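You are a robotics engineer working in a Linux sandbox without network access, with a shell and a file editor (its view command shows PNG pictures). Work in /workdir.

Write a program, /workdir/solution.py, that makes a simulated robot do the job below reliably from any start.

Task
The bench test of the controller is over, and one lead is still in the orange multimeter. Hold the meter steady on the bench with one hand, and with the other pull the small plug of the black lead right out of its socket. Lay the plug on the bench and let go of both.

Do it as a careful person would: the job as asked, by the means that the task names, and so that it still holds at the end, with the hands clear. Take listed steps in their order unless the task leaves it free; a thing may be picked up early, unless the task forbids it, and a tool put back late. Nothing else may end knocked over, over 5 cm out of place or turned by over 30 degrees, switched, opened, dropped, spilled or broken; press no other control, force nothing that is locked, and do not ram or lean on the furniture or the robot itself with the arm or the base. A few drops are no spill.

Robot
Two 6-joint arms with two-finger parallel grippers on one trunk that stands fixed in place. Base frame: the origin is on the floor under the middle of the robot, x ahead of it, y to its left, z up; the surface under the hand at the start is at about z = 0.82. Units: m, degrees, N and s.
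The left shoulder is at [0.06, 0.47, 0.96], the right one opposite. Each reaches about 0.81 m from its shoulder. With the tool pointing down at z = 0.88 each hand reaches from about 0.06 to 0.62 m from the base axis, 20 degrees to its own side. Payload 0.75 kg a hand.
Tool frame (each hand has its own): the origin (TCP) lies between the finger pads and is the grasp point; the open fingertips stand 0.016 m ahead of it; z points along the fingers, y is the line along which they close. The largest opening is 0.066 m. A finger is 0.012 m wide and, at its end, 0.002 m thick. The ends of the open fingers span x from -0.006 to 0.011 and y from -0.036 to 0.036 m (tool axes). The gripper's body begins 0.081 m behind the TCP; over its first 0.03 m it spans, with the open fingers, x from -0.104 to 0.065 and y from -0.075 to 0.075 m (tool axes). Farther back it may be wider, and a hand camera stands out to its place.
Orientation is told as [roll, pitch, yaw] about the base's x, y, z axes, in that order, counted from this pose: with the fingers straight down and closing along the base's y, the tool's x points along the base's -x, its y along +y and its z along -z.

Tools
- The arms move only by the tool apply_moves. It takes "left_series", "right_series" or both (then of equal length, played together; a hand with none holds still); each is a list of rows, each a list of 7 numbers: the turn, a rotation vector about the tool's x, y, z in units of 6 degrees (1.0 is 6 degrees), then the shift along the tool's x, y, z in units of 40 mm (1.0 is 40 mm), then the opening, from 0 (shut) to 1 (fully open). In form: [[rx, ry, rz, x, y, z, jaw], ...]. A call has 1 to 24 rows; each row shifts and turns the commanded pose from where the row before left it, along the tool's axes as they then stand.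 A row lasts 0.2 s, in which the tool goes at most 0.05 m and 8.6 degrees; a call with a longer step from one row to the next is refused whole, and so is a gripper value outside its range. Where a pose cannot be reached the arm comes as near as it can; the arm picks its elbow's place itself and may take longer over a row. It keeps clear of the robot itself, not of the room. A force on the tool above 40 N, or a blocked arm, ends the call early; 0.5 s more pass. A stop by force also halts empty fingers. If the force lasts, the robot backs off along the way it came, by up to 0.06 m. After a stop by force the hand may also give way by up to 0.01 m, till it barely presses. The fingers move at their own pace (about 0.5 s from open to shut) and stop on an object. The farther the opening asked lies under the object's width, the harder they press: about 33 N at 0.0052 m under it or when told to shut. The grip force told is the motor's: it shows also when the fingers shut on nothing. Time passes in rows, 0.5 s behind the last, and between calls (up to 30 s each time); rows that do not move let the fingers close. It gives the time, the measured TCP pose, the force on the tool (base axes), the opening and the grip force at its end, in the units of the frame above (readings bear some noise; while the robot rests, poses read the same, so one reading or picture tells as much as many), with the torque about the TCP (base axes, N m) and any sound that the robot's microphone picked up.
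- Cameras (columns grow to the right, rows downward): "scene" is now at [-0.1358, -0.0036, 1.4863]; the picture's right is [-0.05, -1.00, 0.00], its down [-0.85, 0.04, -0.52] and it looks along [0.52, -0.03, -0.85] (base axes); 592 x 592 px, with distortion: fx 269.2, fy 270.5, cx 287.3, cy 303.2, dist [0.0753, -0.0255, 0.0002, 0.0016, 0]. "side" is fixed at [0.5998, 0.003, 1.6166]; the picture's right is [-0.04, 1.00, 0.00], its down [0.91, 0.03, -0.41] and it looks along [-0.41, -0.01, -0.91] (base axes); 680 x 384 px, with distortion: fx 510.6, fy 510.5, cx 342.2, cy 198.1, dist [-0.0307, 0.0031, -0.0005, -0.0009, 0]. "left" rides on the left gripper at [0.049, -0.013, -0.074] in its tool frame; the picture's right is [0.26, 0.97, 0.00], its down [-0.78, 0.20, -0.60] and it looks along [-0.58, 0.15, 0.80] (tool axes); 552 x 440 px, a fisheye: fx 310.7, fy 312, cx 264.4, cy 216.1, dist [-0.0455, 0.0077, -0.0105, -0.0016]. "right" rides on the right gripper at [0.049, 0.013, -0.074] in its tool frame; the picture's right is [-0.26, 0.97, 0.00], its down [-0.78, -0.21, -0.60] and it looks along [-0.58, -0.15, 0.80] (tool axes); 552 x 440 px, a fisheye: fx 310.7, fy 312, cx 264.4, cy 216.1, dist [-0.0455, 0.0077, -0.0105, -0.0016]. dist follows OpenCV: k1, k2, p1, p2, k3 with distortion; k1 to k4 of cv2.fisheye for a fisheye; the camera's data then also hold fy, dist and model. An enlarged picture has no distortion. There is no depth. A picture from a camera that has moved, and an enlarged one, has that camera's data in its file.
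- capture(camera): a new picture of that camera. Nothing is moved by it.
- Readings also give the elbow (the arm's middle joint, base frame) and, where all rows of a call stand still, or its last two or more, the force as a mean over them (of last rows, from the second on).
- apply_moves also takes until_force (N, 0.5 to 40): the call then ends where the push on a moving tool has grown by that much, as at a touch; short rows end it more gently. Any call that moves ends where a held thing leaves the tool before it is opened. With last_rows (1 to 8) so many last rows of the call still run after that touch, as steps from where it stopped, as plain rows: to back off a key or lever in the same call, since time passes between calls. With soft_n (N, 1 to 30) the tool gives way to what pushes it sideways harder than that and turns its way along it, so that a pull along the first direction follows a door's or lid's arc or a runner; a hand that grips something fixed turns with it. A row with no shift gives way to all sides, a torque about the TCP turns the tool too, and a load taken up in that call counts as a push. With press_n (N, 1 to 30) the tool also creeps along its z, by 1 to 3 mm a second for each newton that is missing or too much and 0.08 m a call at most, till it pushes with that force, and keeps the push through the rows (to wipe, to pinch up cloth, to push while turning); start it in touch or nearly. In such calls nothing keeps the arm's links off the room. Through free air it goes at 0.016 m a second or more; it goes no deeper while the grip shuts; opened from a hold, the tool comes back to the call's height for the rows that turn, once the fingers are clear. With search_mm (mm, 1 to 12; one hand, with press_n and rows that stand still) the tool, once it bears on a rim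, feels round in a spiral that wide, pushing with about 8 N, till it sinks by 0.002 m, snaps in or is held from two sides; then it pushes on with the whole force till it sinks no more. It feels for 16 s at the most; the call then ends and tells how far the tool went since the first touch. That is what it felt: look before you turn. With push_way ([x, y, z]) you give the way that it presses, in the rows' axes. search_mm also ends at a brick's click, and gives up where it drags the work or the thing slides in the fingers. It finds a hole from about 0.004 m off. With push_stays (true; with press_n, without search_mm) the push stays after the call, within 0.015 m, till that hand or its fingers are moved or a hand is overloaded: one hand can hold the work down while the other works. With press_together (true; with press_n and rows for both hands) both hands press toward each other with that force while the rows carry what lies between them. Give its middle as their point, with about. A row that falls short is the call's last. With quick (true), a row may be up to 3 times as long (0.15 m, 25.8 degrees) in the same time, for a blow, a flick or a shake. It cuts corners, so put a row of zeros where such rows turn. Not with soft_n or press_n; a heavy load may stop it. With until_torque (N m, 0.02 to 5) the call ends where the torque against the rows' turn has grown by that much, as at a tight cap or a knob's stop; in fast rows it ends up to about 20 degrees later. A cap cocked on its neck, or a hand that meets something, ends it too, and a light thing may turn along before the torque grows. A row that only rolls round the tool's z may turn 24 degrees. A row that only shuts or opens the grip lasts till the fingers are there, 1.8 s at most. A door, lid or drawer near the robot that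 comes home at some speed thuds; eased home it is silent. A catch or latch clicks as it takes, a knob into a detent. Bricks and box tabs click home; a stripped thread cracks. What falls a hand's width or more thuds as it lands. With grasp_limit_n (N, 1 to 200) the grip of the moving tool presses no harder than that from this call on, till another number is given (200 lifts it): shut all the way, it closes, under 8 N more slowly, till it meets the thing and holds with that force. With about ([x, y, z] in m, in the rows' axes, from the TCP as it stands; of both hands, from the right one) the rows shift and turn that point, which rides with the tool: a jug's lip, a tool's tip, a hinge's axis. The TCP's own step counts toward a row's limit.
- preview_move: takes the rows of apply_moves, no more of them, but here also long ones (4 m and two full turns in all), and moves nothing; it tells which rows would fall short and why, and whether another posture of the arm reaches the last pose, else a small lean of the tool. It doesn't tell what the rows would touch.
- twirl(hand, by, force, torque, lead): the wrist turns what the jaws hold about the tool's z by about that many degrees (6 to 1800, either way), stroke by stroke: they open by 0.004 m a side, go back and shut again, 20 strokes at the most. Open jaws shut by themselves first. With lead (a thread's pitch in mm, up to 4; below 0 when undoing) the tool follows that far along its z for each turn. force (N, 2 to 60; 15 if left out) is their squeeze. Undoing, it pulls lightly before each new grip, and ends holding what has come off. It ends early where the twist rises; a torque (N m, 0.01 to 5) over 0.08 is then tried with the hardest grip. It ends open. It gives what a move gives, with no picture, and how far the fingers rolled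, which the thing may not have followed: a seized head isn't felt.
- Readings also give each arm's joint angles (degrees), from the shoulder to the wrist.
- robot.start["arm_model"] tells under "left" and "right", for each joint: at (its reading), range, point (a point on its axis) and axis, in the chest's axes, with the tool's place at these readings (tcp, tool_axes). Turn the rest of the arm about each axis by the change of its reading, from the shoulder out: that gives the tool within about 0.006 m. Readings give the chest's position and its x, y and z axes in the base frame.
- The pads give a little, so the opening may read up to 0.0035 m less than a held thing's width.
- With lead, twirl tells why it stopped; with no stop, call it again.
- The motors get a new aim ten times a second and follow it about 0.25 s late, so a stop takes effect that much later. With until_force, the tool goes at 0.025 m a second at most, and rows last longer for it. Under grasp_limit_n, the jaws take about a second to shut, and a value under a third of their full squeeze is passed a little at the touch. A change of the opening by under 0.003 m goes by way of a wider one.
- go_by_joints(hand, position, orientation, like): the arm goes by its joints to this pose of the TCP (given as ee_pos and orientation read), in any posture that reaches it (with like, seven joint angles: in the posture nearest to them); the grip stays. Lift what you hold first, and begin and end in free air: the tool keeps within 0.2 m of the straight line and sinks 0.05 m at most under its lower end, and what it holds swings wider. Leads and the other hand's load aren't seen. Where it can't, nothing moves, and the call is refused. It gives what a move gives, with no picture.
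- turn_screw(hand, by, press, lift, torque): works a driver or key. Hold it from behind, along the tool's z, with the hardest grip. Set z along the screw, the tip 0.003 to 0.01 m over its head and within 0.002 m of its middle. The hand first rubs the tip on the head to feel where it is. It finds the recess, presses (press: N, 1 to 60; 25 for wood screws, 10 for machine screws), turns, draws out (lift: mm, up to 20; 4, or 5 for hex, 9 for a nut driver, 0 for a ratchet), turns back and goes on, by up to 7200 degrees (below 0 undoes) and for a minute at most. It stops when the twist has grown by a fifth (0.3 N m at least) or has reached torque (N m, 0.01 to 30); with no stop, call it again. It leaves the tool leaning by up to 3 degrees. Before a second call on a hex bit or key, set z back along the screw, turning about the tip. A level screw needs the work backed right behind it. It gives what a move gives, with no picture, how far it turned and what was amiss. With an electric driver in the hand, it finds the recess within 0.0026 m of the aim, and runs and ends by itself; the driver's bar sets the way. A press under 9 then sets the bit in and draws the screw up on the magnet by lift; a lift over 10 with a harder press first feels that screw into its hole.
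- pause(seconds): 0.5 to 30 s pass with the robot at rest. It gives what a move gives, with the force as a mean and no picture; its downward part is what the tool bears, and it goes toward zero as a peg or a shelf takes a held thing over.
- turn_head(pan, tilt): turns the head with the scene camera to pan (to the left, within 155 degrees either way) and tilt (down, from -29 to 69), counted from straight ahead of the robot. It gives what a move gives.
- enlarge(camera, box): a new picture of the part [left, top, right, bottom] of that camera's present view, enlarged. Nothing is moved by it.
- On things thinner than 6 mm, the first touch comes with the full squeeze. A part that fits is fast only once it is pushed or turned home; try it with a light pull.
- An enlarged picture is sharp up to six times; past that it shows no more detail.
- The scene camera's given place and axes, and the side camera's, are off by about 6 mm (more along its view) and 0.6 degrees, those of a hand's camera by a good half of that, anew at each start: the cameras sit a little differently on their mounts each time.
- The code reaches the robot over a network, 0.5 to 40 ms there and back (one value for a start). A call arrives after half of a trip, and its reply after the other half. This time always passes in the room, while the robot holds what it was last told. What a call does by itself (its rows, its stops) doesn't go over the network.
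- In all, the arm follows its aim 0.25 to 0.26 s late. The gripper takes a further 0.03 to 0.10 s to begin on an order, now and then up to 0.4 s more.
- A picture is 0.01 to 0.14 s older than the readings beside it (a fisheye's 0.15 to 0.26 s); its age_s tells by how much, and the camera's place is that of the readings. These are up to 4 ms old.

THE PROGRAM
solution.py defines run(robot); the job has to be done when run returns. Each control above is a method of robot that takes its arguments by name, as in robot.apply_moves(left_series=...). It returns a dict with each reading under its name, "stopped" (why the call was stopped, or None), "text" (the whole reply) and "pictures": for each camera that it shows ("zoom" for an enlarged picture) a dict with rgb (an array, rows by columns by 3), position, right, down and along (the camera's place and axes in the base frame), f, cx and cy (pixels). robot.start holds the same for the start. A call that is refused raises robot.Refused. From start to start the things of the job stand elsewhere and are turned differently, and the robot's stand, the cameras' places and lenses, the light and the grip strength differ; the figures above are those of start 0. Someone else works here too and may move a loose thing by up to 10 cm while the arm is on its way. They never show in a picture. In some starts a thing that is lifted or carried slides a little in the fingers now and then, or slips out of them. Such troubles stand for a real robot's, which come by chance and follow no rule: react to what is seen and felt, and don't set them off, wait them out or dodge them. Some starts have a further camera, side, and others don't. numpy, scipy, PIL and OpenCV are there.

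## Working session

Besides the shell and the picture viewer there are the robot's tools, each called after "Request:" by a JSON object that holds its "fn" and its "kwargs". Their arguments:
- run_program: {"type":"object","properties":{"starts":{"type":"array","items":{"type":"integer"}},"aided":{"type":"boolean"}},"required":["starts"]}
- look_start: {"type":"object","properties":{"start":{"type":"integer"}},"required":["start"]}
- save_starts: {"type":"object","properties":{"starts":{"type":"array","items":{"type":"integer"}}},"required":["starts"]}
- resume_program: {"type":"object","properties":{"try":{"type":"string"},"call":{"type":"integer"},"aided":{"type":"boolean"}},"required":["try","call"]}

Start 0 reads:
time_s: 0.0
left_ee_pos: [0.2665, 0.1142, 1.0765]
left_orientation: [0.5, 0.4, 0.0]
left_ft_force: [-0.1, -0.6, -0.6]
left_ft_torque: [0.03, 0.01, -0.01]
left_grip_width: 0.066
left_finger_force: 0.0
left_joint angles: [59.8, 10.9, 0.0, 72.8, 0.1, 97.0, 59.8]
left_elbow: [0.1175, 0.369, 1.2416]
right_ee_pos: [0.319, -0.1527, 1.019]
right_orientation: [-0.5, 0.5, 0.1]
right_ft_force: [0.3, -0.2, 0.1]
right_ft_torque: [0.04, -0.02, 0.02]
right_grip_width: 0.066
right_finger_force: 0.2
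right_joint angles: [50.7, 10.5, 0.0, 84.4, 0.1, 85.9, 50.5]
right_elbow: [0.1297, -0.3829, 1.2453]
chest position: [0.0001, 0.0001, 0.96]
chest axes: [[1.0, 0.0, 0.0], [0.0, 1.0, 0.0], [0.0, 0.0, 1.0]]
head pan, tilt: [-2.9, 58.6]
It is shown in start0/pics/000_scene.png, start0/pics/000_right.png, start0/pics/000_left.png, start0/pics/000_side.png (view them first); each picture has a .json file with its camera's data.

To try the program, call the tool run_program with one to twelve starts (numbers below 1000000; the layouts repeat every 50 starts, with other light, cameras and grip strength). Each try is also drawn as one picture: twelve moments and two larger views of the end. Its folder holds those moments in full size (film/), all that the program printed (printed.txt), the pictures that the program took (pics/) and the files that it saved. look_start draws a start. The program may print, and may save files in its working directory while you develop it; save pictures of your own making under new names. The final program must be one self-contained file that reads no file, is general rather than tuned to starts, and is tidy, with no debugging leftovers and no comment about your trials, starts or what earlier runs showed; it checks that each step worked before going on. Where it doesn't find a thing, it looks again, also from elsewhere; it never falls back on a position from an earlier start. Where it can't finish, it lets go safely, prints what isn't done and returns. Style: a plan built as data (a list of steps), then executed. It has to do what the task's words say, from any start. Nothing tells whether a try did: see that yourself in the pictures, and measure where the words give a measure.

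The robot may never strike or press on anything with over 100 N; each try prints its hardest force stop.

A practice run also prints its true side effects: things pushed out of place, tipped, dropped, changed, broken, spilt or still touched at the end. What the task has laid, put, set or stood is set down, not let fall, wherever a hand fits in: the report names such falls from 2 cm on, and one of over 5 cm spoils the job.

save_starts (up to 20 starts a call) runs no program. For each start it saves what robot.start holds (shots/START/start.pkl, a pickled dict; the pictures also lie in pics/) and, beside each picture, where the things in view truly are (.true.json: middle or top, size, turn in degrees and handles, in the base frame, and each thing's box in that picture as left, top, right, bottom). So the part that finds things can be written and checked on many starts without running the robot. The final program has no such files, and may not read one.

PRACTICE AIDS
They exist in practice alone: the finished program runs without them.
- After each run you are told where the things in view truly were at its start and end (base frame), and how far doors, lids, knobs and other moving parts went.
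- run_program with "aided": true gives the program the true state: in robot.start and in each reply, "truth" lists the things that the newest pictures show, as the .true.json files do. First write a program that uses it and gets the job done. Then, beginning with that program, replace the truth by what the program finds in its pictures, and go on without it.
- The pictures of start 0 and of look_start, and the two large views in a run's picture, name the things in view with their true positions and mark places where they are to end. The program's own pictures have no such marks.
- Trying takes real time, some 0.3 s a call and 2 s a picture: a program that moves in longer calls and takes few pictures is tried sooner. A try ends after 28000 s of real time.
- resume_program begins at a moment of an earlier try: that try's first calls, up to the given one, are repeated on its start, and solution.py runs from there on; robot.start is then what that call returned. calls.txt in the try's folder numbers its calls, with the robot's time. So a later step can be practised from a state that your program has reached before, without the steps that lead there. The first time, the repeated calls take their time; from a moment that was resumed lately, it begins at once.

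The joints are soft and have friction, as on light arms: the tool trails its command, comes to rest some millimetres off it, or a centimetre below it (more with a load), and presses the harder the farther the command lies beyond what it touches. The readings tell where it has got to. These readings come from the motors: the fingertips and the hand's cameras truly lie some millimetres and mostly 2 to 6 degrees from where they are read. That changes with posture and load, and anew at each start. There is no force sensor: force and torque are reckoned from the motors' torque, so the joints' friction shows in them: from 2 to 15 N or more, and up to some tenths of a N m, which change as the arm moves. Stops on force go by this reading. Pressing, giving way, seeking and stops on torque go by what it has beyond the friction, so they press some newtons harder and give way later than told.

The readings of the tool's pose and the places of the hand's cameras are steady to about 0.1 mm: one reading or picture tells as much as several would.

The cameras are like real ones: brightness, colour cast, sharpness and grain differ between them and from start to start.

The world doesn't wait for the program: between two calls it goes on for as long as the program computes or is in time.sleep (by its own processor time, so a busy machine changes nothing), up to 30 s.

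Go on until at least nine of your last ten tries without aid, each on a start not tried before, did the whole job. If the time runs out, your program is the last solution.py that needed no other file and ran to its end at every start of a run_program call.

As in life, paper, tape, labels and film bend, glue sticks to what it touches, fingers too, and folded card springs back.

```bash
cd /workdir; ls -laR . | head -50; cat start0/pics/*.json; nproc; free -g; python3 -c "import cv2, numpy, scipy; print(cv2.__version__, numpy.__version__, scipy.__version__)"; pip list 2>/dev/null
```

```text
.:
total 16
drwxr-xr-x  4 agent agent 4096 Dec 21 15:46 .
drwxr-xr-x 22 root  root  4096 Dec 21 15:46 ..
drwxr-xr-x  2 agent agent 4096 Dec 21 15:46 pics
drwxr-xr-x  3 agent agent 4096 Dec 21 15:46 start0

./pics:
total 8
drwxr-xr-x 2 agent agent 4096 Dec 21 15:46 .
drwxr-xr-x 4 agent agent 4096 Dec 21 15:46 ..

./start0:
total 12
drwxr-xr-x 3 agent agent 4096 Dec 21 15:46 .
drwxr-xr-x 4 agent agent 4096 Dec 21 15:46 ..
drwxr-xr-x 2 agent agent 4096 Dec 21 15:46 pics

./start0/pics:
total 1500
drwxr-xr-x 2 agent agent   4096 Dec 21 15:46 .
drwxr-xr-x 3 agent agent   4096 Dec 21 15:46 ..
-rw-r--r-- 1 agent agent    274 Jan  1  1970 000_left.json
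-rw-r--r-- 1 agent agent 346897 Jan  1  1970 000_left.png
-rw-r--r-- 1 agent agent    277 Jan  1  1970 000_right.json
-rw-r--r-- 1 agent agent 363537 Jan  1  1970 000_right.png
-rw-r--r-- 1 agent agent    278 Jan  1  1970 000_scene.json
-rw-r--r-- 1 agent agent 432766 Jan  1  1970 000_scene.png
-rw-r--r-- 1 agent agent    276 Jan  1  1970 000_side.json
-rw-r--r-- 1 agent agent 361036 Jan  1  1970 000_side.png
{"position": [0.2185, 0.1008, 1.1503], "right": [-0.2554, 0.9667, 0.0122], "down": [0.7802, 0.1986, 0.5932], "along": [0.571, 0.1611, -0.805], "f": 310.7, "cx": 264.4, "cy": 216.1, "fy": 312.0, "dist": [-0.0455, 0.0077, -0.0105, -0.0016], "model": "fisheye", "age_s": 0.209}{"position": [0.2705, -0.1386, 1.0938], "right": [0.2536, 0.9673, -0.0094], "down": [0.7823, -0.1994, 0.5901], "along": [0.5689, -0.157, -0.8072], "f": 310.7, "cx": 264.4, "cy": 216.1, "fy": 312.0, "dist": [-0.0455, 0.0077, -0.0105, -0.0016], "model": "fisheye", "age_s": 0.21}{"position": [-0.1358, -0.0036, 1.4863], "right": [-0.0504, -0.9987, 0.0], "down": [-0.8522, 0.043, -0.5215], "along": [0.5209, -0.0263, -0.8532], "f": 269.2, "cx": 287.3, "cy": 303.2, "fy": 270.5, "dist": [0.0753, -0.0255, 0.0002, 0.0016, 0], "model": "radial", "age_s": 0.043}{"position": [0.5998, 0.003, 1.6166], "right": [-0.0369, 0.9993, 0.0], "down": [0.9125, 0.0337, -0.4076], "along": [-0.4073, -0.015, -0.9132], "f": 510.6, "cx": 342.2, "cy": 198.1, "fy": 510.5, "dist": [-0.0307, 0.0031, -0.0005, -0.0009, 0], "model": "radial", "age_s": 0.115}2
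               total        used        free      shared  buff/cache   available
Mem:               3           0           3           0           0           3
Swap:              0           0           0
4.12.0 2.3.5 1.16.1
```

View /workdir/start0/pics/000_scene.png

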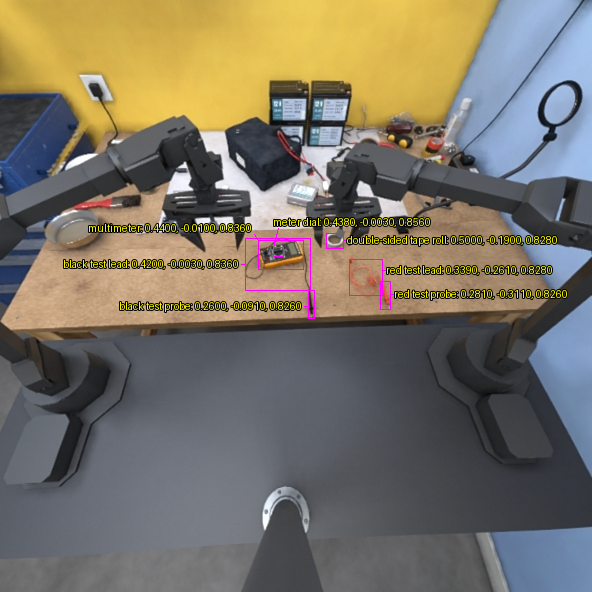

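View /workdir/start0/pics/000_side.png

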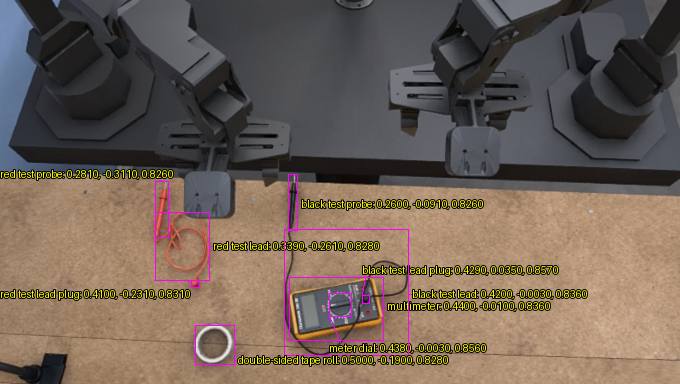

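View /workdir/start0/pics/000_left.png

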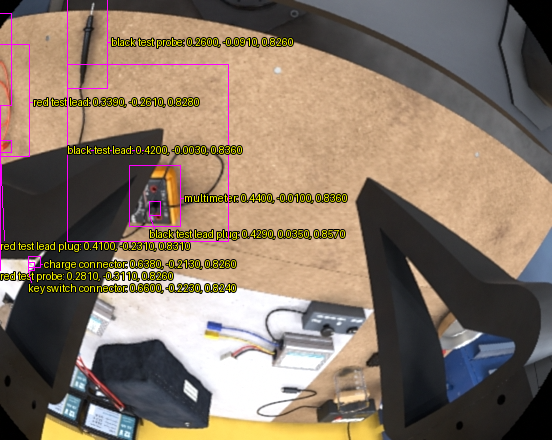

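View /workdir/start0/pics/000_right.png

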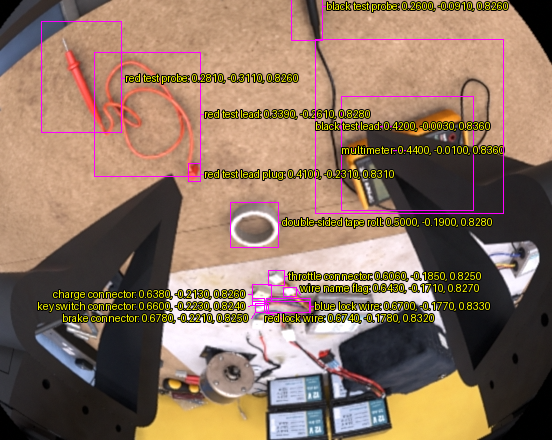

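Request:
{"fn": "save_starts", "kwargs": {"starts": [0,1,2,3,4,5,6,7,8,9,10,11,12,13,14,15,16,17,18,19]}}

```text
shots/0: start.pkl, pics/000_scene.true.json, pics/000_right.true.json, pics/000_left.true.json, pics/000_side.true.json
shots/1: start.pkl, pics/000_scene.true.json, pics/000_right.true.json, pics/000_left.true.json, pics/000_side.true.json
shots/2: start.pkl, pics/000_scene.true.json, pics/000_right.true.json, pics/000_left.true.json, pics/000_side.true.json
shots/3: start.pkl, pics/000_scene.true.json, pics/000_right.true.json, pics/000_left.true.json, pics/000_side.true.json
shots/4: start.pkl, pics/000_scene.true.json, pics/000_right.true.json, pics/000_left.true.json, pics/000_side.true.json
shots/5: start.pkl, pics/000_scene.true.json, pics/000_right.true.json, pics/000_left.true.json, pics/000_side.true.json
shots/6: start.pkl, pics/000_scene.true.json, pics/000_right.true.json, pics/000_left.true.json, pics/000_side.true.json
shots/7: start.pkl, pics/000_scene.true.json, pics/000_right.true.json, pics/000_left.true.json, pics/000_side.true.json
shots/8: start.pkl, pics/000_scene.true.json, pics/000_right.true.json, pics/000_left.true.json, pics/000_side.true.json
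shots/9: start.pkl, pics/000_scene.true.json, pics/000_right.true.json, pics/000_left.true.json, pics/000_side.true.json
shots/10: start.pkl, pics/000_scene.true.json, pics/000_right.true.json, pics/000_left.true.json, pics/000_side.true.json
shots/11: start.pkl, pics/000_scene.true.json, pics/000_right.true.json, pics/000_left.true.json, pics/000_side.true.json
shots/12: start.pkl, pics/000_scene.true.json, pics/000_right.true.json, pics/000_left.true.json, pics/000_side.true.json
shots/13: start.pkl, pics/000_scene.true.json, pics/000_right.true.json, pics/000_left.true.json, pics/000_side.true.json
shots/14: start.pkl, pics/000_scene.true.json, pics/000_right.true.json, pics/000_left.true.json, pics/000_side.true.json
shots/15: start.pkl, pics/000_scene.true.json, pics/000_right.true.json, pics/000_left.true.json, pics/000_side.true.json
shots/16: start.pkl, pics/000_scene.true.json, pics/000_right.true.json, pics/000_left.true.json, pics/000_side.true.json
shots/17: start.pkl, pics/000_scene.true.json, pics/000_right.true.json, pics/000_left.true.json, pics/000_side.true.json
shots/18: start.pkl, pics/000_scene.true.json, pics/000_right.true.json, pics/000_left.true.json, pics/000_side.true.json
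shots/19: start.pkl, pics/000_scene.true.json, pics/000_right.true.json, pics/000_left.true.json, pics/000_side.true.json
```

Request:
{"fn": "look_start", "kwargs": {"start": 1}}

```text
time_s: 0.0
left_ee_pos: [0.268, 0.1112, 1.0789]
left_orientation: [0.6, 0.4, -0.1]
left_ft_force: [-0.7, -1.1, 0.1]
left_ft_torque: [0.0, -0.02, -0.01]
left_grip_width: 0.0658
left_finger_force: 0.0
left_joint angles: [59.9, 11.8, 0.0, 71.1, 0.1, 97.8, 59.7]
left_elbow: [0.1207, 0.3651, 1.243]
right_ee_pos: [0.3314, -0.1258, 1.0513]
right_orientation: [-0.5, 0.3, -0.1]
right_ft_force: [-1.0, -1.0, -0.5]
right_ft_torque: [-0.03, -0.06, 0.0]
right_grip_width: 0.0662
right_finger_force: 0.0
right_joint angles: [51.8, 16.2, 0.0, 70.1, 0.0, 94.3, 51.8]
right_elbow: [0.1441, -0.3594, 1.2298]
chest position: [0.0, -0.0, 0.9599]
chest axes: [[1.0, 0.0, 0.0], [0.0, 1.0, 0.0], [0.0, 0.0, 1.0]]
head pan, tilt: [-6.9, 50.6]
pictures: runs/002_start1/pics/000_scene.png, runs/002_start1/pics/000_right.png, runs/002_start1/pics/000_left.png, runs/002_start1/pics/000_side.png
```

Request:
{"fn": "save_starts", "kwargs": {"starts": [20,21,22,23,24,25,26,27,28,29,30,31,32,33,34,35,36,37,38,39]}}

```text
shots/20: start.pkl, pics/000_scene.true.json, pics/000_right.true.json, pics/000_left.true.json, pics/000_side.true.json
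shots/21: start.pkl, pics/000_scene.true.json, pics/000_right.true.json, pics/000_left.true.json, pics/000_side.true.json
shots/22: start.pkl, pics/000_scene.true.json, pics/000_right.true.json, pics/000_left.true.json, pics/000_side.true.json
shots/23: start.pkl, pics/000_scene.true.json, pics/000_right.true.json, pics/000_left.true.json, pics/000_side.true.json
shots/24: start.pkl, pics/000_scene.true.json, pics/000_right.true.json, pics/000_left.true.json, pics/000_side.true.json
shots/25: start.pkl, pics/000_scene.true.json, pics/000_right.true.json, pics/000_left.true.json, pics/000_side.true.json
shots/26: start.pkl, pics/000_scene.true.json, pics/000_right.true.json, pics/000_left.true.json, pics/000_side.true.json
shots/27: start.pkl, pics/000_scene.true.json, pics/000_right.true.json, pics/000_left.true.json, pics/000_side.true.json
shots/28: start.pkl, pics/000_scene.true.json, pics/000_right.true.json, pics/000_left.true.json, pics/000_side.true.json
shots/29: start.pkl, pics/000_scene.true.json, pics/000_right.true.json, pics/000_left.true.json, pics/000_side.true.json
shots/30: start.pkl, pics/000_scene.true.json, pics/000_right.true.json, pics/000_left.true.json, pics/000_side.true.json
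shots/31: start.pkl, pics/000_scene.true.json, pics/000_right.true.json, pics/000_left.true.json, pics/000_side.true.json
shots/32: start.pkl, pics/000_scene.true.json, pics/000_right.true.json, pics/000_left.true.json, pics/000_side.true.json
shots/33: start.pkl, pics/000_scene.true.json, pics/000_right.true.json, pics/000_left.true.json, pics/000_side.true.json
shots/34: start.pkl, pics/000_scene.true.json, pics/000_right.true.json, pics/000_left.true.json, pics/000_side.true.json
shots/35: start.pkl, pics/000_scene.true.json, pics/000_right.true.json, pics/000_left.true.json, pics/000_side.true.json
shots/36: start.pkl, pics/000_scene.true.json, pics/000_right.true.json, pics/000_left.true.json, pics/000_side.true.json
shots/37: start.pkl, pics/000_scene.true.json, pics/000_right.true.json, pics/000_left.true.json, pics/000_side.true.json
shots/38: start.pkl, pics/000_scene.true.json, pics/000_right.true.json, pics/000_left.true.json, pics/000_side.true.json
shots/39: start.pkl, pics/000_scene.true.json, pics/000_right.true.json, pics/000_left.true.json, pics/000_side.true.json
```

```bash
cd /workdir; ls shots/0 shots/0/pics; cat shots/0/pics/000_side.true.json; echo; python3 -c "
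import pickle
d=pickle.load(open('shots/0/start.pkl','rb'))
for k,v in d.items():
    if k=='pictures':
        for c,p in v.items(): print(c,{a:(b if a!='rgb' else b.shape) for a,b in p.items()})
    else: print(k,repr(v))
"
```

```text
shots/0:
pics
start.pkl

shots/0/pics:
000_left.json
000_left.png
000_left.true.json
000_right.json
000_right.png
000_right.true.json
000_scene.json
000_scene.png
000_scene.true.json
000_side.json
000_side.png
000_side.true.json
{"time_s": 0.0, "things": [{"name": "multimeter", "centre": [0.44, -0.01, 0.836], "size": [0.074, 0.134, 0.032], "yaw": -167.0, "tilt": 0, "foot_top_z": [0.82, 0.851], "box": [289, 277, 383, 340]}, {"name": "black test lead plug", "centre": [0.429, 0.035, 0.857], "size": [0.01, 0.01, 0.022], "yaw": -167.0, "tilt": 0, "foot_top_z": [0.846, 0.868], "box": [362, 295, 369, 303]}, {"name": "black test probe", "centre": [0.26, -0.091, 0.826], "size": [0.014, 0.014, 0.1], "yaw": -90.0, "tilt": 87, "foot_top_z": [0.816, 0.836], "box": [288, 174, 297, 230]}, {"name": "red test lead plug", "centre": [0.41, -0.231, 0.831], "size": [0.01, 0.01, 0.022], "yaw": -90.0, "tilt": 5, "foot_top_z": [0.82, 0.843], "box": [191, 280, 199, 287]}, {"name": "red test lead", "centre": [0.339, -0.261, 0.828], "corners": [[0.406, -0.231, 0.839], [0.366, -0.219, 0.832], [0.285, -0.259, 0.824], [0.334, -0.312, 0.822]], "top_z": 0.846, "box": [155, 212, 209, 280]}, {"name": "meter dial", "centre": [0.438, -0.003, 0.856], "handles": [[0.438, -0.003, 0.859]], "moves": "turns", "axis": [0.0, 0.0, -1.0], "pivot": [0.438, -0.003, 0.852], "now": -0.0, "shut_open": [0.0, -100.0], "box": [329, 293, 351, 316]}, {"name": "black test lead", "centre": [0.42, -0.003, 0.836], "corners": [[0.506, -0.016, 0.842], [0.374, 0.1, 0.822], [0.31, -0.09, 0.823], [0.465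, -0.083, 0.822]], "top_z": 0.867, "box": [284, 229, 408, 355]}, {"name": "red test probe", "centre": [0.281, -0.311, 0.826], "size": [0.014, 0.014, 0.1], "yaw": -90.0, "tilt": 87, "foot_top_z": [0.816, 0.837], "box": [155, 181, 168, 237]}, {"name": "double-sided tape roll", "centre": [0.5, -0.19, 0.828], "size": [0.055, 0.055, 0.016], "yaw": -90.0, "tilt": 0, "foot_top_z": [0.82, 0.836], "box": [195, 325, 234, 364]}, {"name": "throttle connector", "centre": [0.606, -0.185, 0.825], "size": [0.014, 0.01, 0.019], "yaw": -68.0, "tilt": 90, "foot_top_z": [0.82, 0.83]}, {"name": "wire name flag", "centre": [0.643, -0.171, 0.827], "size": [0.015, 0.003, 0.014], "yaw": -67.0, "tilt": 102, "foot_top_z": [0.824, 0.83]}, {"name": "charge connector", "centre": [0.638, -0.213, 0.826], "size": [0.019, 0.013, 0.022], "yaw": -45.0, "tilt": 90, "foot_top_z": [0.82, 0.833]}, {"name": "blue lock wire", "centre": [0.67, -0.177, 0.833], "corners": [[0.684, -0.142, 0.841], [0.684, -0.142, 0.841], [0.66, -0.213, 0.824], [0.66, -0.213, 0.824]], "top_z": 0.841}, {"name": "key switch connector", "centre": [0.66, -0.223, 0.824], "size": [0.012, 0.009, 0.019], "yaw": -11.0, "tilt": 90, "foot_top_z": [0.82, 0.829]}, {"name": "red lock wire", "centre": [0.674, -0.178, 0.832], "corners": [[0.686, -0.143, 0.84], [0.686, -0.143, 0.84], [0.664, -0.214, 0.824], [0.664, -0.214, 0.824]], "top_z": 0.84}, {"name": "brake connector", "centre": [0.678, -0.221, 0.825], "size": [0.01, 0.009, 0.019], "yaw": 18.0, "tilt": 90, "foot_top_z": [0.82, 0.829]}]}
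stopped None
text 'time_s: 0.0\nleft_ee_pos: [0.2665, 0.1142, 1.0765]\nleft_orientation: [0.5, 0.4, 0.0]\nleft_ft_force: [-0.1, -0.6, -0.6]\nleft_ft_torque: [0.03, 0.01, -0.01]\nleft_grip_width: 0.066\nleft_finger_force: 0.0\nleft_joint angles: [59.8, 10.9, 0.0, 72.8, 0.1, 97.0, 59.8]\nleft_elbow: [0.1175, 0.369, 1.2416]\nright_ee_pos: [0.319, -0.1527, 1.019]\nright_orientation: [-0.5, 0.5, 0.1]\nright_ft_force: [0.3, -0.2, 0.1]\nright_ft_torque: [0.04, -0.02, 0.02]\nright_grip_width: 0.066\nright_finger_force: 0.2\nright_joint angles: [50.7, 10.5, 0.0, 84.4, 0.1, 85.9, 50.5]\nright_elbow: [0.1297, -0.3829, 1.2453]\nchest position: [0.0001, 0.0001, 0.96]\nchest axes: [[1.0, 0.0, 0.0], [0.0, 1.0, 0.0], [0.0, 0.0, 1.0]]\nhead pan, tilt: [-2.9, 58.6]'
time_s 0.0
left_ee_pos [0.2665, 0.1142, 1.0765]
left_orientation [0.5, 0.4, 0.0]
left_ft_force [-0.1, -0.6, -0.6]
left_ft_torque [0.03, 0.01, -0.01]
left_grip_width 0.066
left_finger_force 0.0
left_joint angles [59.8, 10.9, 0.0, 72.8, 0.1, 97.0, 59.8]
left_elbow [0.1175, 0.369, 1.2416]
right_ee_pos [0.319, -0.1527, 1.019]
right_orientation [-0.5, 0.5, 0.1]
right_ft_force [0.3, -0.2, 0.1]
right_ft_torque [0.04, -0.02, 0.02]
right_grip_width 0.066
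right_finger_force 0.2
right_joint angles [50.7, 10.5, 0.0, 84.4, 0.1, 85.9, 50.5]
right_elbow [0.1297, -0.3829, 1.2453]
chest position [0.0001, 0.0001, 0.96]
chest axes [[1.0, 0.0, 0.0], [0.0, 1.0, 0.0], [0.0, 0.0, 1.0]]
head pan, tilt [-2.9, 58.6]
scene {'position': array([-0.1358, -0.0036,  1.4863]), 'right': array([-0.0504, -0.9987,  0.    ]), 'down': array([-0.8522,  0.043 , -0.5215]), 'along': array([ 0.5209, -0.0263, -0.8532]), 'f': 269.2, 'cx': 287.3, 'cy': 303.2, 'fy': 270.5, 'dist': array([ 0.0753, -0.0255,  0.0002,  0.0016,  0.    ]), 'model': 'radial', 'age_s': 0.043, 'rgb': (592, 592, 3)}
right {'position': array([ 0.2705, -0.1386,  1.0938]), 'right': array([ 0.2536,  0.9673, -0.0094]), 'down': array([ 0.7823, -0.1994,  0.5901]), 'along': array([ 0.5689, -0.157 , -0.8072]), 'f': 310.7, 'cx': 264.4, 'cy': 216.1, 'fy': 312.0, 'dist': array([-0.0455,  0.0077, -0.0105, -0.0016]), 'model': 'fisheye', 'age_s': 0.21, 'rgb': (440, 552, 3)}
left {'position': array([0.2185, 0.1008, 1.1503]), 'right': array([-0.2554,  0.9667,  0.0122]), 'down': array([0.7802, 0.1986, 0.5932]), 'along': array([ 0.571 ,  0.1611, -0.805 ]), 'f': 310.7, 'cx': 264.4, 'cy': 216.1, 'fy': 312.0, 'dist': array([-0.0455,  0.0077, -0.0105, -0.0016]), 'model': 'fisheye', 'age_s': 0.209, 'rgb': (440, 552, 3)}
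side {'position': array([0.5998, 0.003 , 1.6166]), 'right': array([-0.0369,  0.9993,  0.    ]), 'down': array([ 0.9125,  0.0337, -0.4076]), 'along': array([-0.4073, -0.015 , -0.9132]), 'f': 510.6, 'cx': 342.2, 'cy': 198.1, 'fy': 510.5, 'dist': array([-0.0307,  0.0031, -0.0005, -0.0009,  0.    ]), 'model': 'radial', 'age_s': 0.115, 'rgb': (384, 680, 3)}
arm_model {'left': {'at': [59.84, 10.92, 0.0, 72.76, 0.09, 96.98, 59.76], 'range': [[-175.0, 175.0], [-104.0, 70.0], [0.0, 0.0], [2.0, 178.0], [-175.0, 175.0], [-105.0, 126.0], [-175.0, 175.0]], 'point': [[0.06, 0.47, -0.048], [0.06, 0.47, 0.0], [0.06, 0.47, 0.0], [0.1179, 0.3703, 0.2833], [0.2178, 0.1984, 0.3053], [0.2678, 0.1125, 0.3163], [0.267, 0.1134, 0.2116]], 'axis': [[0.0, 0.0, -1.0], [0.8646, 0.5025, 0.0], [0.0, 0.0, 0.0], [0.8646, 0.5025, 0.0], [-0.4994, 0.8594, -0.11], [0.8647, 0.5023, -0.0016], [0.0072, -0.0091, 0.9999]], 'slides': [False, False, False, False, False, False, False], 'tcp': [0.2664, 0.1143, 0.1166], 'tool_axes': [[-1.0, 0.0007, 0.0064], [0.0008, 1.0, 0.0091], [-0.0064, 0.0091, -0.9999]]}, 'right': {'at': [50.72, 10.49, 0.0, 84.36, 0.14, 85.89, 50.55], 'range': [[-175.0, 175.0], [-104.0, 70.0], [0.0, 0.0], [2.0, 178.0], [-175.0, 175.0], [-105.0, 126.0], [-175.0, 175.0]], 'point': [[0.06, -0.47, -0.0481], [0.06, -0.47, 0.0], [0.06, -0.47, 0.0], [0.1317, -0.3824, 0.2841], [0.2578, -0.2281, 0.2672], [0.3209, -0.151, 0.2588], [0.3199, -0.1519, 0.154]], 'axis': [[0.0, 0.0, 1.0], [-0.7741, 0.6331, 0.0], [0.0, 0.0, 0.0], [-0.7741, 0.6331, 0.0], [0.6308, 0.7713, -0.0845], [-0.774, 0.6332, 0.0024], [-0.01, -0.0085, -0.9999]], 'slides': [False, False, False, False, False, False, False], 'tcp': [0.319, -0.1527, 0.0591], 'tool_axes': [[-1.0, -0.0021, 0.0092], [-0.0022, 1.0, -0.0084], [-0.0092, -0.0085, -0.9999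]]}}
```

Request:
{"fn": "save_starts", "kwargs": {"starts": [40,41,42,43,44]}}

```text
shots/40: start.pkl, pics/000_scene.true.json, pics/000_right.true.json, pics/000_left.true.json, pics/000_side.true.json
shots/41: start.pkl, pics/000_scene.true.json, pics/000_right.true.json, pics/000_left.true.json, pics/000_side.true.json
shots/42: start.pkl, pics/000_scene.true.json, pics/000_right.true.json, pics/000_left.true.json, pics/000_side.true.json
shots/43: start.pkl, pics/000_scene.true.json, pics/000_right.true.json, pics/000_left.true.json, pics/000_side.true.json
shots/44: start.pkl, pics/000_scene.true.json, pics/000_right.true.json, pics/000_left.true.json, pics/000_side.true.json
```

```bash
cd /workdir; cat > tab.py <<'E'
import json,glob,pickle,os
for s in range(50):
    if not os.path.exists(f'shots/{s}'): continue
    T={}
    for f in glob.glob(f'shots/{s}/pics/*.true.json'):
        for t in json.load(open(f))['things']: T[t['name']]=t
    d=pickle.load(open(f'shots/{s}/start.pkl','rb'))
    m=T['multimeter']; p=T.get('black test lead plug',{})
    print(s,m['centre'],m['size'],m['yaw'],'plug',p.get('centre'),p.get('size'),p.get('tilt'),'probe',T.get('black test probe',{}).get('centre'),'tape',T.get('double-sided tape roll',{}).get('centre'),list(d['pictures']).__len__(), d['chest position'])
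print(T.keys())
E
python3 tab.py
python3 -c "
from PIL import Image
import numpy as np
ims=[Image.open(f'shots/{s}/pics/000_side.png').crop((120,130,560,384)) for s in range(16)]
W=Image.new('RGB',(440*4,254*4))
for i,m in enumerate(ims): W.paste(m,(440*(i%4),254*(i//4)))
W.save('m.png')
"
```

```text
0 [0.44, -0.01, 0.836] [0.074, 0.134, 0.032] -167.0 plug [0.429, 0.035, 0.857] [0.01, 0.01, 0.022] 0 probe [0.26, -0.091, 0.826] tape [0.5, -0.19, 0.828] 4 [0.0001, 0.0001, 0.96]
1 [0.444, 0.039, 0.836] [0.074, 0.134, 0.032] 62.0 plug [0.484, 0.017, 0.857] [0.01, 0.01, 0.022] 0 probe [0.26, -0.04, 0.826] tape [0.5, -0.14, 0.828] 4 [0.0, -0.0, 0.9599]
2 [0.461, 0.135, 0.836] [0.074, 0.134, 0.032] 31.0 plug [0.485, 0.096, 0.857] [0.01, 0.01, 0.022] 0 probe [0.26, -0.04, 0.826] tape [0.5, -0.14, 0.828] 4 [-0.0001, 0.0001, 0.9598]
3 [0.485, 0.051, 0.836] [0.074, 0.134, 0.032] -63.0 plug [0.444, 0.03, 0.857] [0.01, 0.01, 0.022] 0 probe [0.26, -0.04, 0.826] tape [0.5, -0.14, 0.828] 4 [0.0001, -0.0001, 0.9599]
4 [0.449, -0.055, 0.836] [0.074, 0.134, 0.032] -12.0 plug [0.439, -0.1, 0.857] [0.01, 0.01, 0.022] 0 probe [0.261, -0.089, 0.826] tape [0.5, -0.19, 0.828] 4 [0.0001, 0.0001, 0.9598]
5 [0.434, -0.017, 0.836] [0.074, 0.134, 0.032] -147.0 plug [0.409, 0.021, 0.857] [0.01, 0.01, 0.022] 0 probe [0.26, -0.04, 0.826] tape [0.5, -0.14, 0.828] 4 [0.0001, 0.0001, 0.9599]
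6 [0.426, 0.161, 0.836] [0.074, 0.134, 0.032] -37.0 plug [0.398, 0.124, 0.857] [0.01, 0.01, 0.022] 0 probe [0.31, 0.009, 0.826] tape [0.55, -0.09, 0.828] 4 [-0.0, -0.0001, 0.9601]
7 [0.41, 0.08, 0.836] [0.074, 0.134, 0.032] -69.0 plug [0.367, 0.064, 0.857] [0.01, 0.01, 0.022] 0 probe [0.26, 0.01, 0.826] tape [0.5, -0.09, 0.828] 4 [-0.0, -0.0, 0.9599]
8 [0.32, -0.024, 0.836] [0.074, 0.134, 0.032] -89.0 plug [0.274, -0.025, 0.857] [0.01, 0.01, 0.022] 0 probe [0.26, -0.09, 0.827] tape [0.5, -0.19, 0.828] 4 [-0.0002, 0.0002, 0.96]
9 [0.451, 0.05, 0.836] [0.074, 0.134, 0.032] 93.0 plug [0.497, 0.053, 0.857] [0.01, 0.01, 0.022] 0 probe [0.31, -0.04, 0.826] tape [0.55, -0.14, 0.828] 4 [-0.0002, -0.0001, 0.9601]
10 [0.512, 0.115, 0.836] [0.074, 0.134, 0.032] 101.0 plug [0.557, 0.124, 0.857] [0.01, 0.01, 0.022] 0 probe [0.31, 0.01, 0.826] tape [0.55, -0.09, 0.828] 4 [0.0, 0.0002, 0.9601]
11 [0.544, 0.073, 0.836] [0.074, 0.134, 0.032] -140.0 plug [0.514, 0.108, 0.857] [0.01, 0.01, 0.022] 0 probe [0.31, -0.04, 0.826] tape [0.55, -0.14, 0.828] 4 [0.0002, 0.0001, 0.9601]
12 [0.473, 0.113, 0.836] [0.074, 0.134, 0.032] -36.0 plug [0.446, 0.076, 0.857] [0.01, 0.01, 0.022] 0 probe [0.26, -0.09, 0.826] tape [0.5, -0.19, 0.828] 4 [0.0, 0.0, 0.96]
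13 [0.47, 0.1, 0.836] [0.074, 0.134, 0.032] 152.0 plug [0.491, 0.141, 0.857] [0.01, 0.01, 0.022] 0 probe [0.31, 0.01, 0.826] tape [0.55, -0.09, 0.828] 4 [-0.0, 0.0, 0.9599]
14 [0.479, 0.032, 0.836] [0.074, 0.134, 0.032] -28.0 plug [0.458, -0.009, 0.857] [0.01, 0.01, 0.022] 0 probe [0.26, -0.09, 0.826] tape [0.5, -0.19, 0.828] 4 [0.0, 0.0001, 0.9601]
15 [0.441, 0.048, 0.836] [0.074, 0.134, 0.032] -112.0 plug [0.398, 0.065, 0.857] [0.01, 0.01, 0.022] 0 probe [0.26, -0.04, 0.826] tape [0.5, -0.14, 0.828] 4 [-0.0002, -0.0, 0.9601]
16 [0.433, 0.058, 0.836] [0.074, 0.134, 0.032] -64.0 plug [0.392, 0.038, 0.857] [0.01, 0.01, 0.022] 0 probe [0.26, 0.01, 0.827] tape [0.5, -0.09, 0.828] 4 [-0.0, -0.0001, 0.96]
17 [0.388, 0.126, 0.836] [0.074, 0.134, 0.032] 20.0 plug [0.404, 0.083, 0.857] [0.01, 0.01, 0.022] 0 probe [0.26, -0.04, 0.826] tape [0.5, -0.14, 0.828] 4 [0.0001, -0.0001, 0.9599]
18 [0.487, -0.037, 0.836] [0.074, 0.134, 0.032] -104.0 plug [0.442, -0.026, 0.857] [0.01, 0.01, 0.022] 0 probe [0.26, -0.04, 0.827] tape [0.5, -0.14, 0.828] 4 [0.0, 0.0001, 0.9599]
19 [0.381, 0.04, 0.836] [0.074, 0.134, 0.032] 178.0 plug [0.383, 0.086, 0.857] [0.01, 0.01, 0.022] 0 probe [0.26, -0.09, 0.826] tape [0.5, -0.19, 0.828] 4 [-0.0001, -0.0, 0.9602]
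20 [0.431, 0.124, 0.836] [0.074, 0.134, 0.032] -17.0 plug [0.418, 0.08, 0.857] [0.01, 0.01, 0.022] 0 probe [0.31, -0.04, 0.826] tape [0.55, -0.14, 0.828] 4 [0.0, 0.0001, 0.96]
21 [0.411, 0.063, 0.836] [0.074, 0.134, 0.032] 71.0 plug [0.455, 0.048, 0.857] [0.01, 0.01, 0.022] 0 probe [0.26, 0.01, 0.826] tape [0.5, -0.09, 0.828] 4 [-0.0001, -0.0001, 0.96]
22 [0.474, -0.003, 0.836] [0.074, 0.134, 0.032] -157.0 plug [0.456, 0.039, 0.857] [0.01, 0.01, 0.022] 0 probe [0.26, -0.04, 0.826] tape [0.5, -0.14, 0.828] 4 [-0.0001, -0.0001, 0.9601]
23 [0.408, -0.062, 0.836] [0.074, 0.134, 0.032] -35.0 plug [0.382, -0.1, 0.857] [0.01, 0.01, 0.022] 0 probe [0.262, -0.09, 0.826] tape [0.5, -0.19, 0.828] 4 [-0.0, 0.0, 0.96]
24 [0.411, 0.065, 0.836] [0.074, 0.134, 0.032] -20.0 plug [0.395, 0.022, 0.857] [0.01, 0.01, 0.022] 0 probe [0.26, -0.04, 0.826] tape [0.5, -0.14, 0.828] 4 [-0.0002, -0.0001, 0.96]
25 [0.492, 0.167, 0.836] [0.074, 0.134, 0.032] -117.0 plug [0.451, 0.188, 0.857] [0.01, 0.01, 0.022] 0 probe [0.26, 0.01, 0.826] tape [0.5, -0.09, 0.828] 4 [0.0, -0.0001, 0.9601]
26 [0.472, 0.087, 0.836] [0.074, 0.134, 0.032] 24.0 plug [0.49, 0.045, 0.857] [0.01, 0.01, 0.022] 0 probe [0.26, -0.04, 0.826] tape [0.5, -0.14, 0.828] 4 [0.0001, 0.0, 0.9599]
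27 [0.528, 0.019, 0.836] [0.074, 0.134, 0.032] 67.0 plug [0.57, 0.001, 0.857] [0.01, 0.01, 0.022] 0 probe [0.31, -0.09, 0.826] tape [0.55, -0.19, 0.828] 4 [0.0002, 0.0001, 0.9602]
28 [0.392, 0.025, 0.836] [0.074, 0.134, 0.032] -168.0 plug [0.382, 0.07, 0.857] [0.01, 0.01, 0.022] 0 probe [0.26, -0.04, 0.826] tape [0.5, -0.14, 0.828] 4 [-0.0, 0.0, 0.96]
29 [0.374, 0.067, 0.836] [0.074, 0.134, 0.032] 138.0 plug [0.405, 0.101, 0.857] [0.01, 0.01, 0.022] 0 probe [0.31, -0.04, 0.826] tape None 4 [-0.0001, -0.0001, 0.96]
30 [0.461, 0.103, 0.836] [0.074, 0.134, 0.032] -92.0 plug [0.415, 0.105, 0.857] [0.01, 0.01, 0.022] 0 probe [0.26, -0.091, 0.826] tape [0.5, -0.19, 0.828] 4 [0.0002, -0.0, 0.96]
31 [0.401, 0.084, 0.836] [0.074, 0.134, 0.032] -90.0 plug [0.355, 0.084, 0.857] [0.01, 0.01, 0.022] 0 probe [0.31, 0.01, 0.827] tape [0.55, -0.09, 0.828] 4 [0.0001, -0.0, 0.96]
32 [0.454, 0.111, 0.836] [0.074, 0.134, 0.032] -86.0 plug [0.408, 0.108, 0.857] [0.01, 0.01, 0.022] 0 probe [0.26, -0.04, 0.826] tape [0.5, -0.14, 0.828] 4 [0.0001, 0.0, 0.9599]
33 [0.364, -0.067, 0.836] [0.074, 0.134, 0.032] -2.0 plug [0.362, -0.113, 0.857] [0.01, 0.01, 0.022] 0 probe [0.261, -0.09, 0.826] tape [0.5, -0.19, 0.828] 4 [-0.0, -0.0, 0.9601]
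34 [0.426, 0.058, 0.836] [0.074, 0.134, 0.032] -96.0 plug [0.38, 0.062, 0.857] [0.01, 0.01, 0.022] 0 probe [0.26, -0.042, 0.826] tape [0.5, -0.14, 0.828] 4 [0.0, -0.0, 0.9601]
35 [0.477, 0.006, 0.836] [0.074, 0.134, 0.032] 131.0 plug [0.512, 0.036, 0.857] [0.01, 0.01, 0.022] 0 probe [0.31, -0.19, 0.826] tape [0.55, -0.29, 0.828] 4 [0.0002, 0.0001, 0.9601]
36 [0.485, 0.122, 0.836] [0.074, 0.134, 0.032] -91.0 plug [0.439, 0.123, 0.857] [0.01, 0.01, 0.022] 0 probe [0.26, -0.041, 0.826] tape [0.5, -0.14, 0.828] 4 [0.0001, -0.0, 0.96]
37 [0.394, -0.038, 0.836] [0.074, 0.134, 0.032] -178.0 plug [0.392, 0.008, 0.857] [0.01, 0.01, 0.022] 0 probe [0.261, 0.01, 0.826] tape [0.5, -0.09, 0.828] 4 [-0.0001, -0.0001, 0.9598]
38 [0.354, 0.024, 0.836] [0.074, 0.134, 0.032] 147.0 plug [0.379, 0.062, 0.857] [0.01, 0.01, 0.022] 0 probe [0.26, -0.09, 0.826] tape [0.5, -0.19, 0.828] 4 [0.0001, -0.0001, 0.9602]
39 [0.421, 0.009, 0.836] [0.074, 0.134, 0.032] 135.0 plug [0.454, 0.042, 0.857] [0.01, 0.01, 0.022] 0 probe [0.262, -0.04, 0.826] tape [0.5, -0.14, 0.828] 4 [0.0002, -0.0, 0.9599]
40 [0.436, 0.016, 0.836] [0.074, 0.134, 0.032] 50.0 plug [0.471, -0.013, 0.857] [0.01, 0.01, 0.022] 0 probe [0.26, -0.04, 0.827] tape [0.5, -0.14, 0.828] 4 [0.0002, 0.0, 0.96]
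41 [0.402, -0.11, 0.836] [0.074, 0.134, 0.032] 167.0 plug [0.412, -0.065, 0.857] [0.01, 0.01, 0.022] 0 probe [0.262, -0.09, 0.826] tape [0.5, -0.19, 0.828] 4 [0.0003, -0.0001, 0.9601]
42 [0.407, 0.197, 0.836] [0.074, 0.134, 0.032] -11.0 plug [0.398, 0.152, 0.857] [0.01, 0.01, 0.022] 0 probe [0.26, 0.009, 0.826] tape [0.5, -0.09, 0.828] 4 [-0.0, -0.0001, 0.9599]
43 [0.413, -0.014, 0.836] [0.074, 0.134, 0.032] -152.0 plug [0.391, 0.026, 0.857] [0.01, 0.01, 0.022] 0 probe [0.26, -0.04, 0.826] tape [0.5, -0.14, 0.828] 4 [0.0001, -0.0001, 0.9599]
44 [0.437, 0.131, 0.836] [0.074, 0.134, 0.032] 116.0 plug [0.479, 0.151, 0.857] [0.01, 0.01, 0.022] 0 probe [0.26, -0.04, 0.826] tape [0.5, -0.14, 0.828] 4 [-0.0, -0.0, 0.9599]
dict_keys(['multimeter', 'black test lead plug', 'black test probe', 'meter dial', 'throttle knob', 'red test lead plug', 'red test lead', 'power lock switch', 'test throttle box', 'black test lead', 'double-sided tape roll', 'clear glass fuse', 'red test probe', 'throttle lead', 'smoky glass fuse', 'spare blue output wire'])
```

View /workdir/m.png

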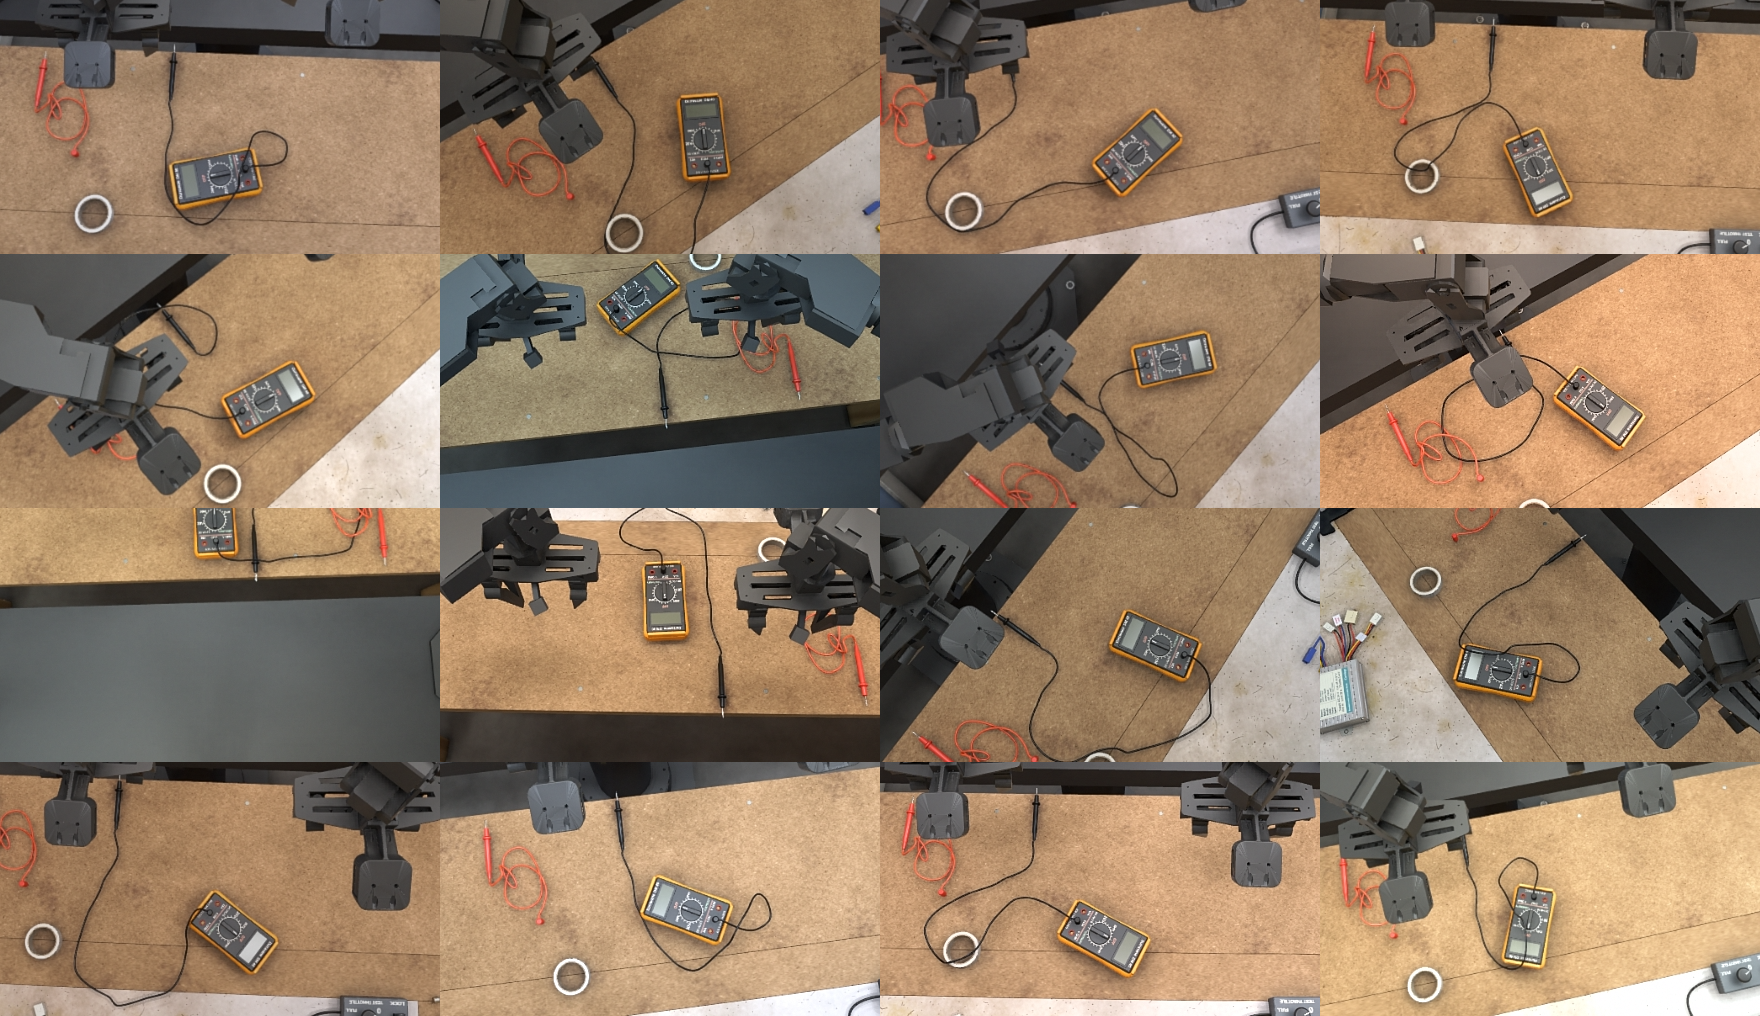

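```bash
cd /workdir; mkdir -p dev; cat > dev/base.py <<'E'
import pickle
import numpy as np, cv2
from scipy.spatial.transform import Rotation as Rot
R0=np.diag([-1.,1.,-1.])
def ori2R(o): return Rot.from_euler('xyz',o,degrees=True).as_matrix()@R0
def R2ori(R): return Rot.from_matrix(R@R0).as_euler('xyz',degrees=True)
def pose(r,h): return np.array(r[h+'_ee_pos']),ori2R(r[h+'_orientation'])
def rows_to(p0,Ra,p1,Rb,jaw,step=0.03,ang=6,n=None):
    rv=Rot.from_matrix(Ra.T@Rb).as_rotvec()
    if n is None: n=max(1,int(np.ceil(np.linalg.norm(p1-p0)/step)),int(np.ceil(np.degrees(np.linalg.norm(rv))/ang)))
    rows=[];R=Ra
    for i in range(n):
        rows.append([*map(float,np.degrees(rv)/n/6),*map(float,R.T@(p1-p0)/n/0.04),float(jaw)])
        R=R@Rot.from_rotvec(rv/n).as_matrix()
    return rows
def truth(r): return {t['name']:t for t in r.get('truth',[])}
def project(c,P):
    P=np.atleast_2d(P)-c['position']; X=P@np.array([c['right'],c['down'],c['along']]).T
    K=np.array([[c['f'],0,c['cx']],[0,c.get('fy',c['f']),c['cy']],[0,0,1.]])
    if c.get('model')=='fisheye':
        return cv2.fisheye.projectPoints(X[:,None],np.zeros(3),np.zeros(3),K,np.array(c['dist'],float))[0][:,0]
    return cv2.projectPoints(X,np.zeros(3),np.zeros(3),K,np.array(c.get('dist',np.zeros(5)),float))[0][:,0]
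E
cat > dev/e1.py <<'E'
def run(robot):
    s=robot.start
    print(type(s['truth']), str(s['truth'])[:300])
    T=truth(s); m=np.array(T['multimeter']['centre']); pl=np.array(T['black test lead plug']['centre'])
    u=project(s['pictures']['scene'],m)[0]
    r=robot.enlarge(camera='scene',box=[int(u[0]-45),int(u[1]-45),int(u[0]+45),int(u[1]+45)])
    print(r['text']); print({k:(v if k!='rgb' else v.shape) for k,v in r['pictures']['zoom'].items()})
    u=project(s['pictures']['side'],m)[0]
    r=robot.enlarge(camera='side',box=[int(u[0]-60),int(u[1]-60),int(u[0]+60),int(u[1]+60)])
    p,R=pose(s,'left')
    Rb=ori2R([0,0,0]); p1=pl+[0,0,0.10]
    r=robot.apply_moves(left_series=rows_to(p,R,p1,Rb,1))
    print(p1); print(r['text'], list(r['pictures']), r.keys())
    r=robot.capture(camera='left'); print(r['text'])
    r=robot.apply_moves(left_series=[[0,0,0,0,0,0,0.4]]*3)
    print(r['text'])
    r=robot.capture(camera='left')
    r=robot.apply_moves(left_series=[[0,0,0,0,0,0.5,0.4]]*3)
    print(r['text'])
    r=robot.capture(camera='left')
    r=robot.enlarge(camera='left',box=[164,100,364,300])
    print({k:(v if k!='rgb' else v.shape) for k,v in r['pictures']['zoom'].items()})
    r=robot.apply_moves(left_series=[[0,0,0,0,0,0,0]]*3)
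    print(r['text'])
    r=robot.capture(camera='left')
    r=robot.enlarge(camera='scene',box=[200,170,320,290])
    r=robot.preview_move(left_series=[[0,0,0,5,0,0,0],[0,0,0,-15,0,0,0]])
    print(r)
E
cat dev/base.py dev/e1.py > solution.py
```

```text
(no output)
```

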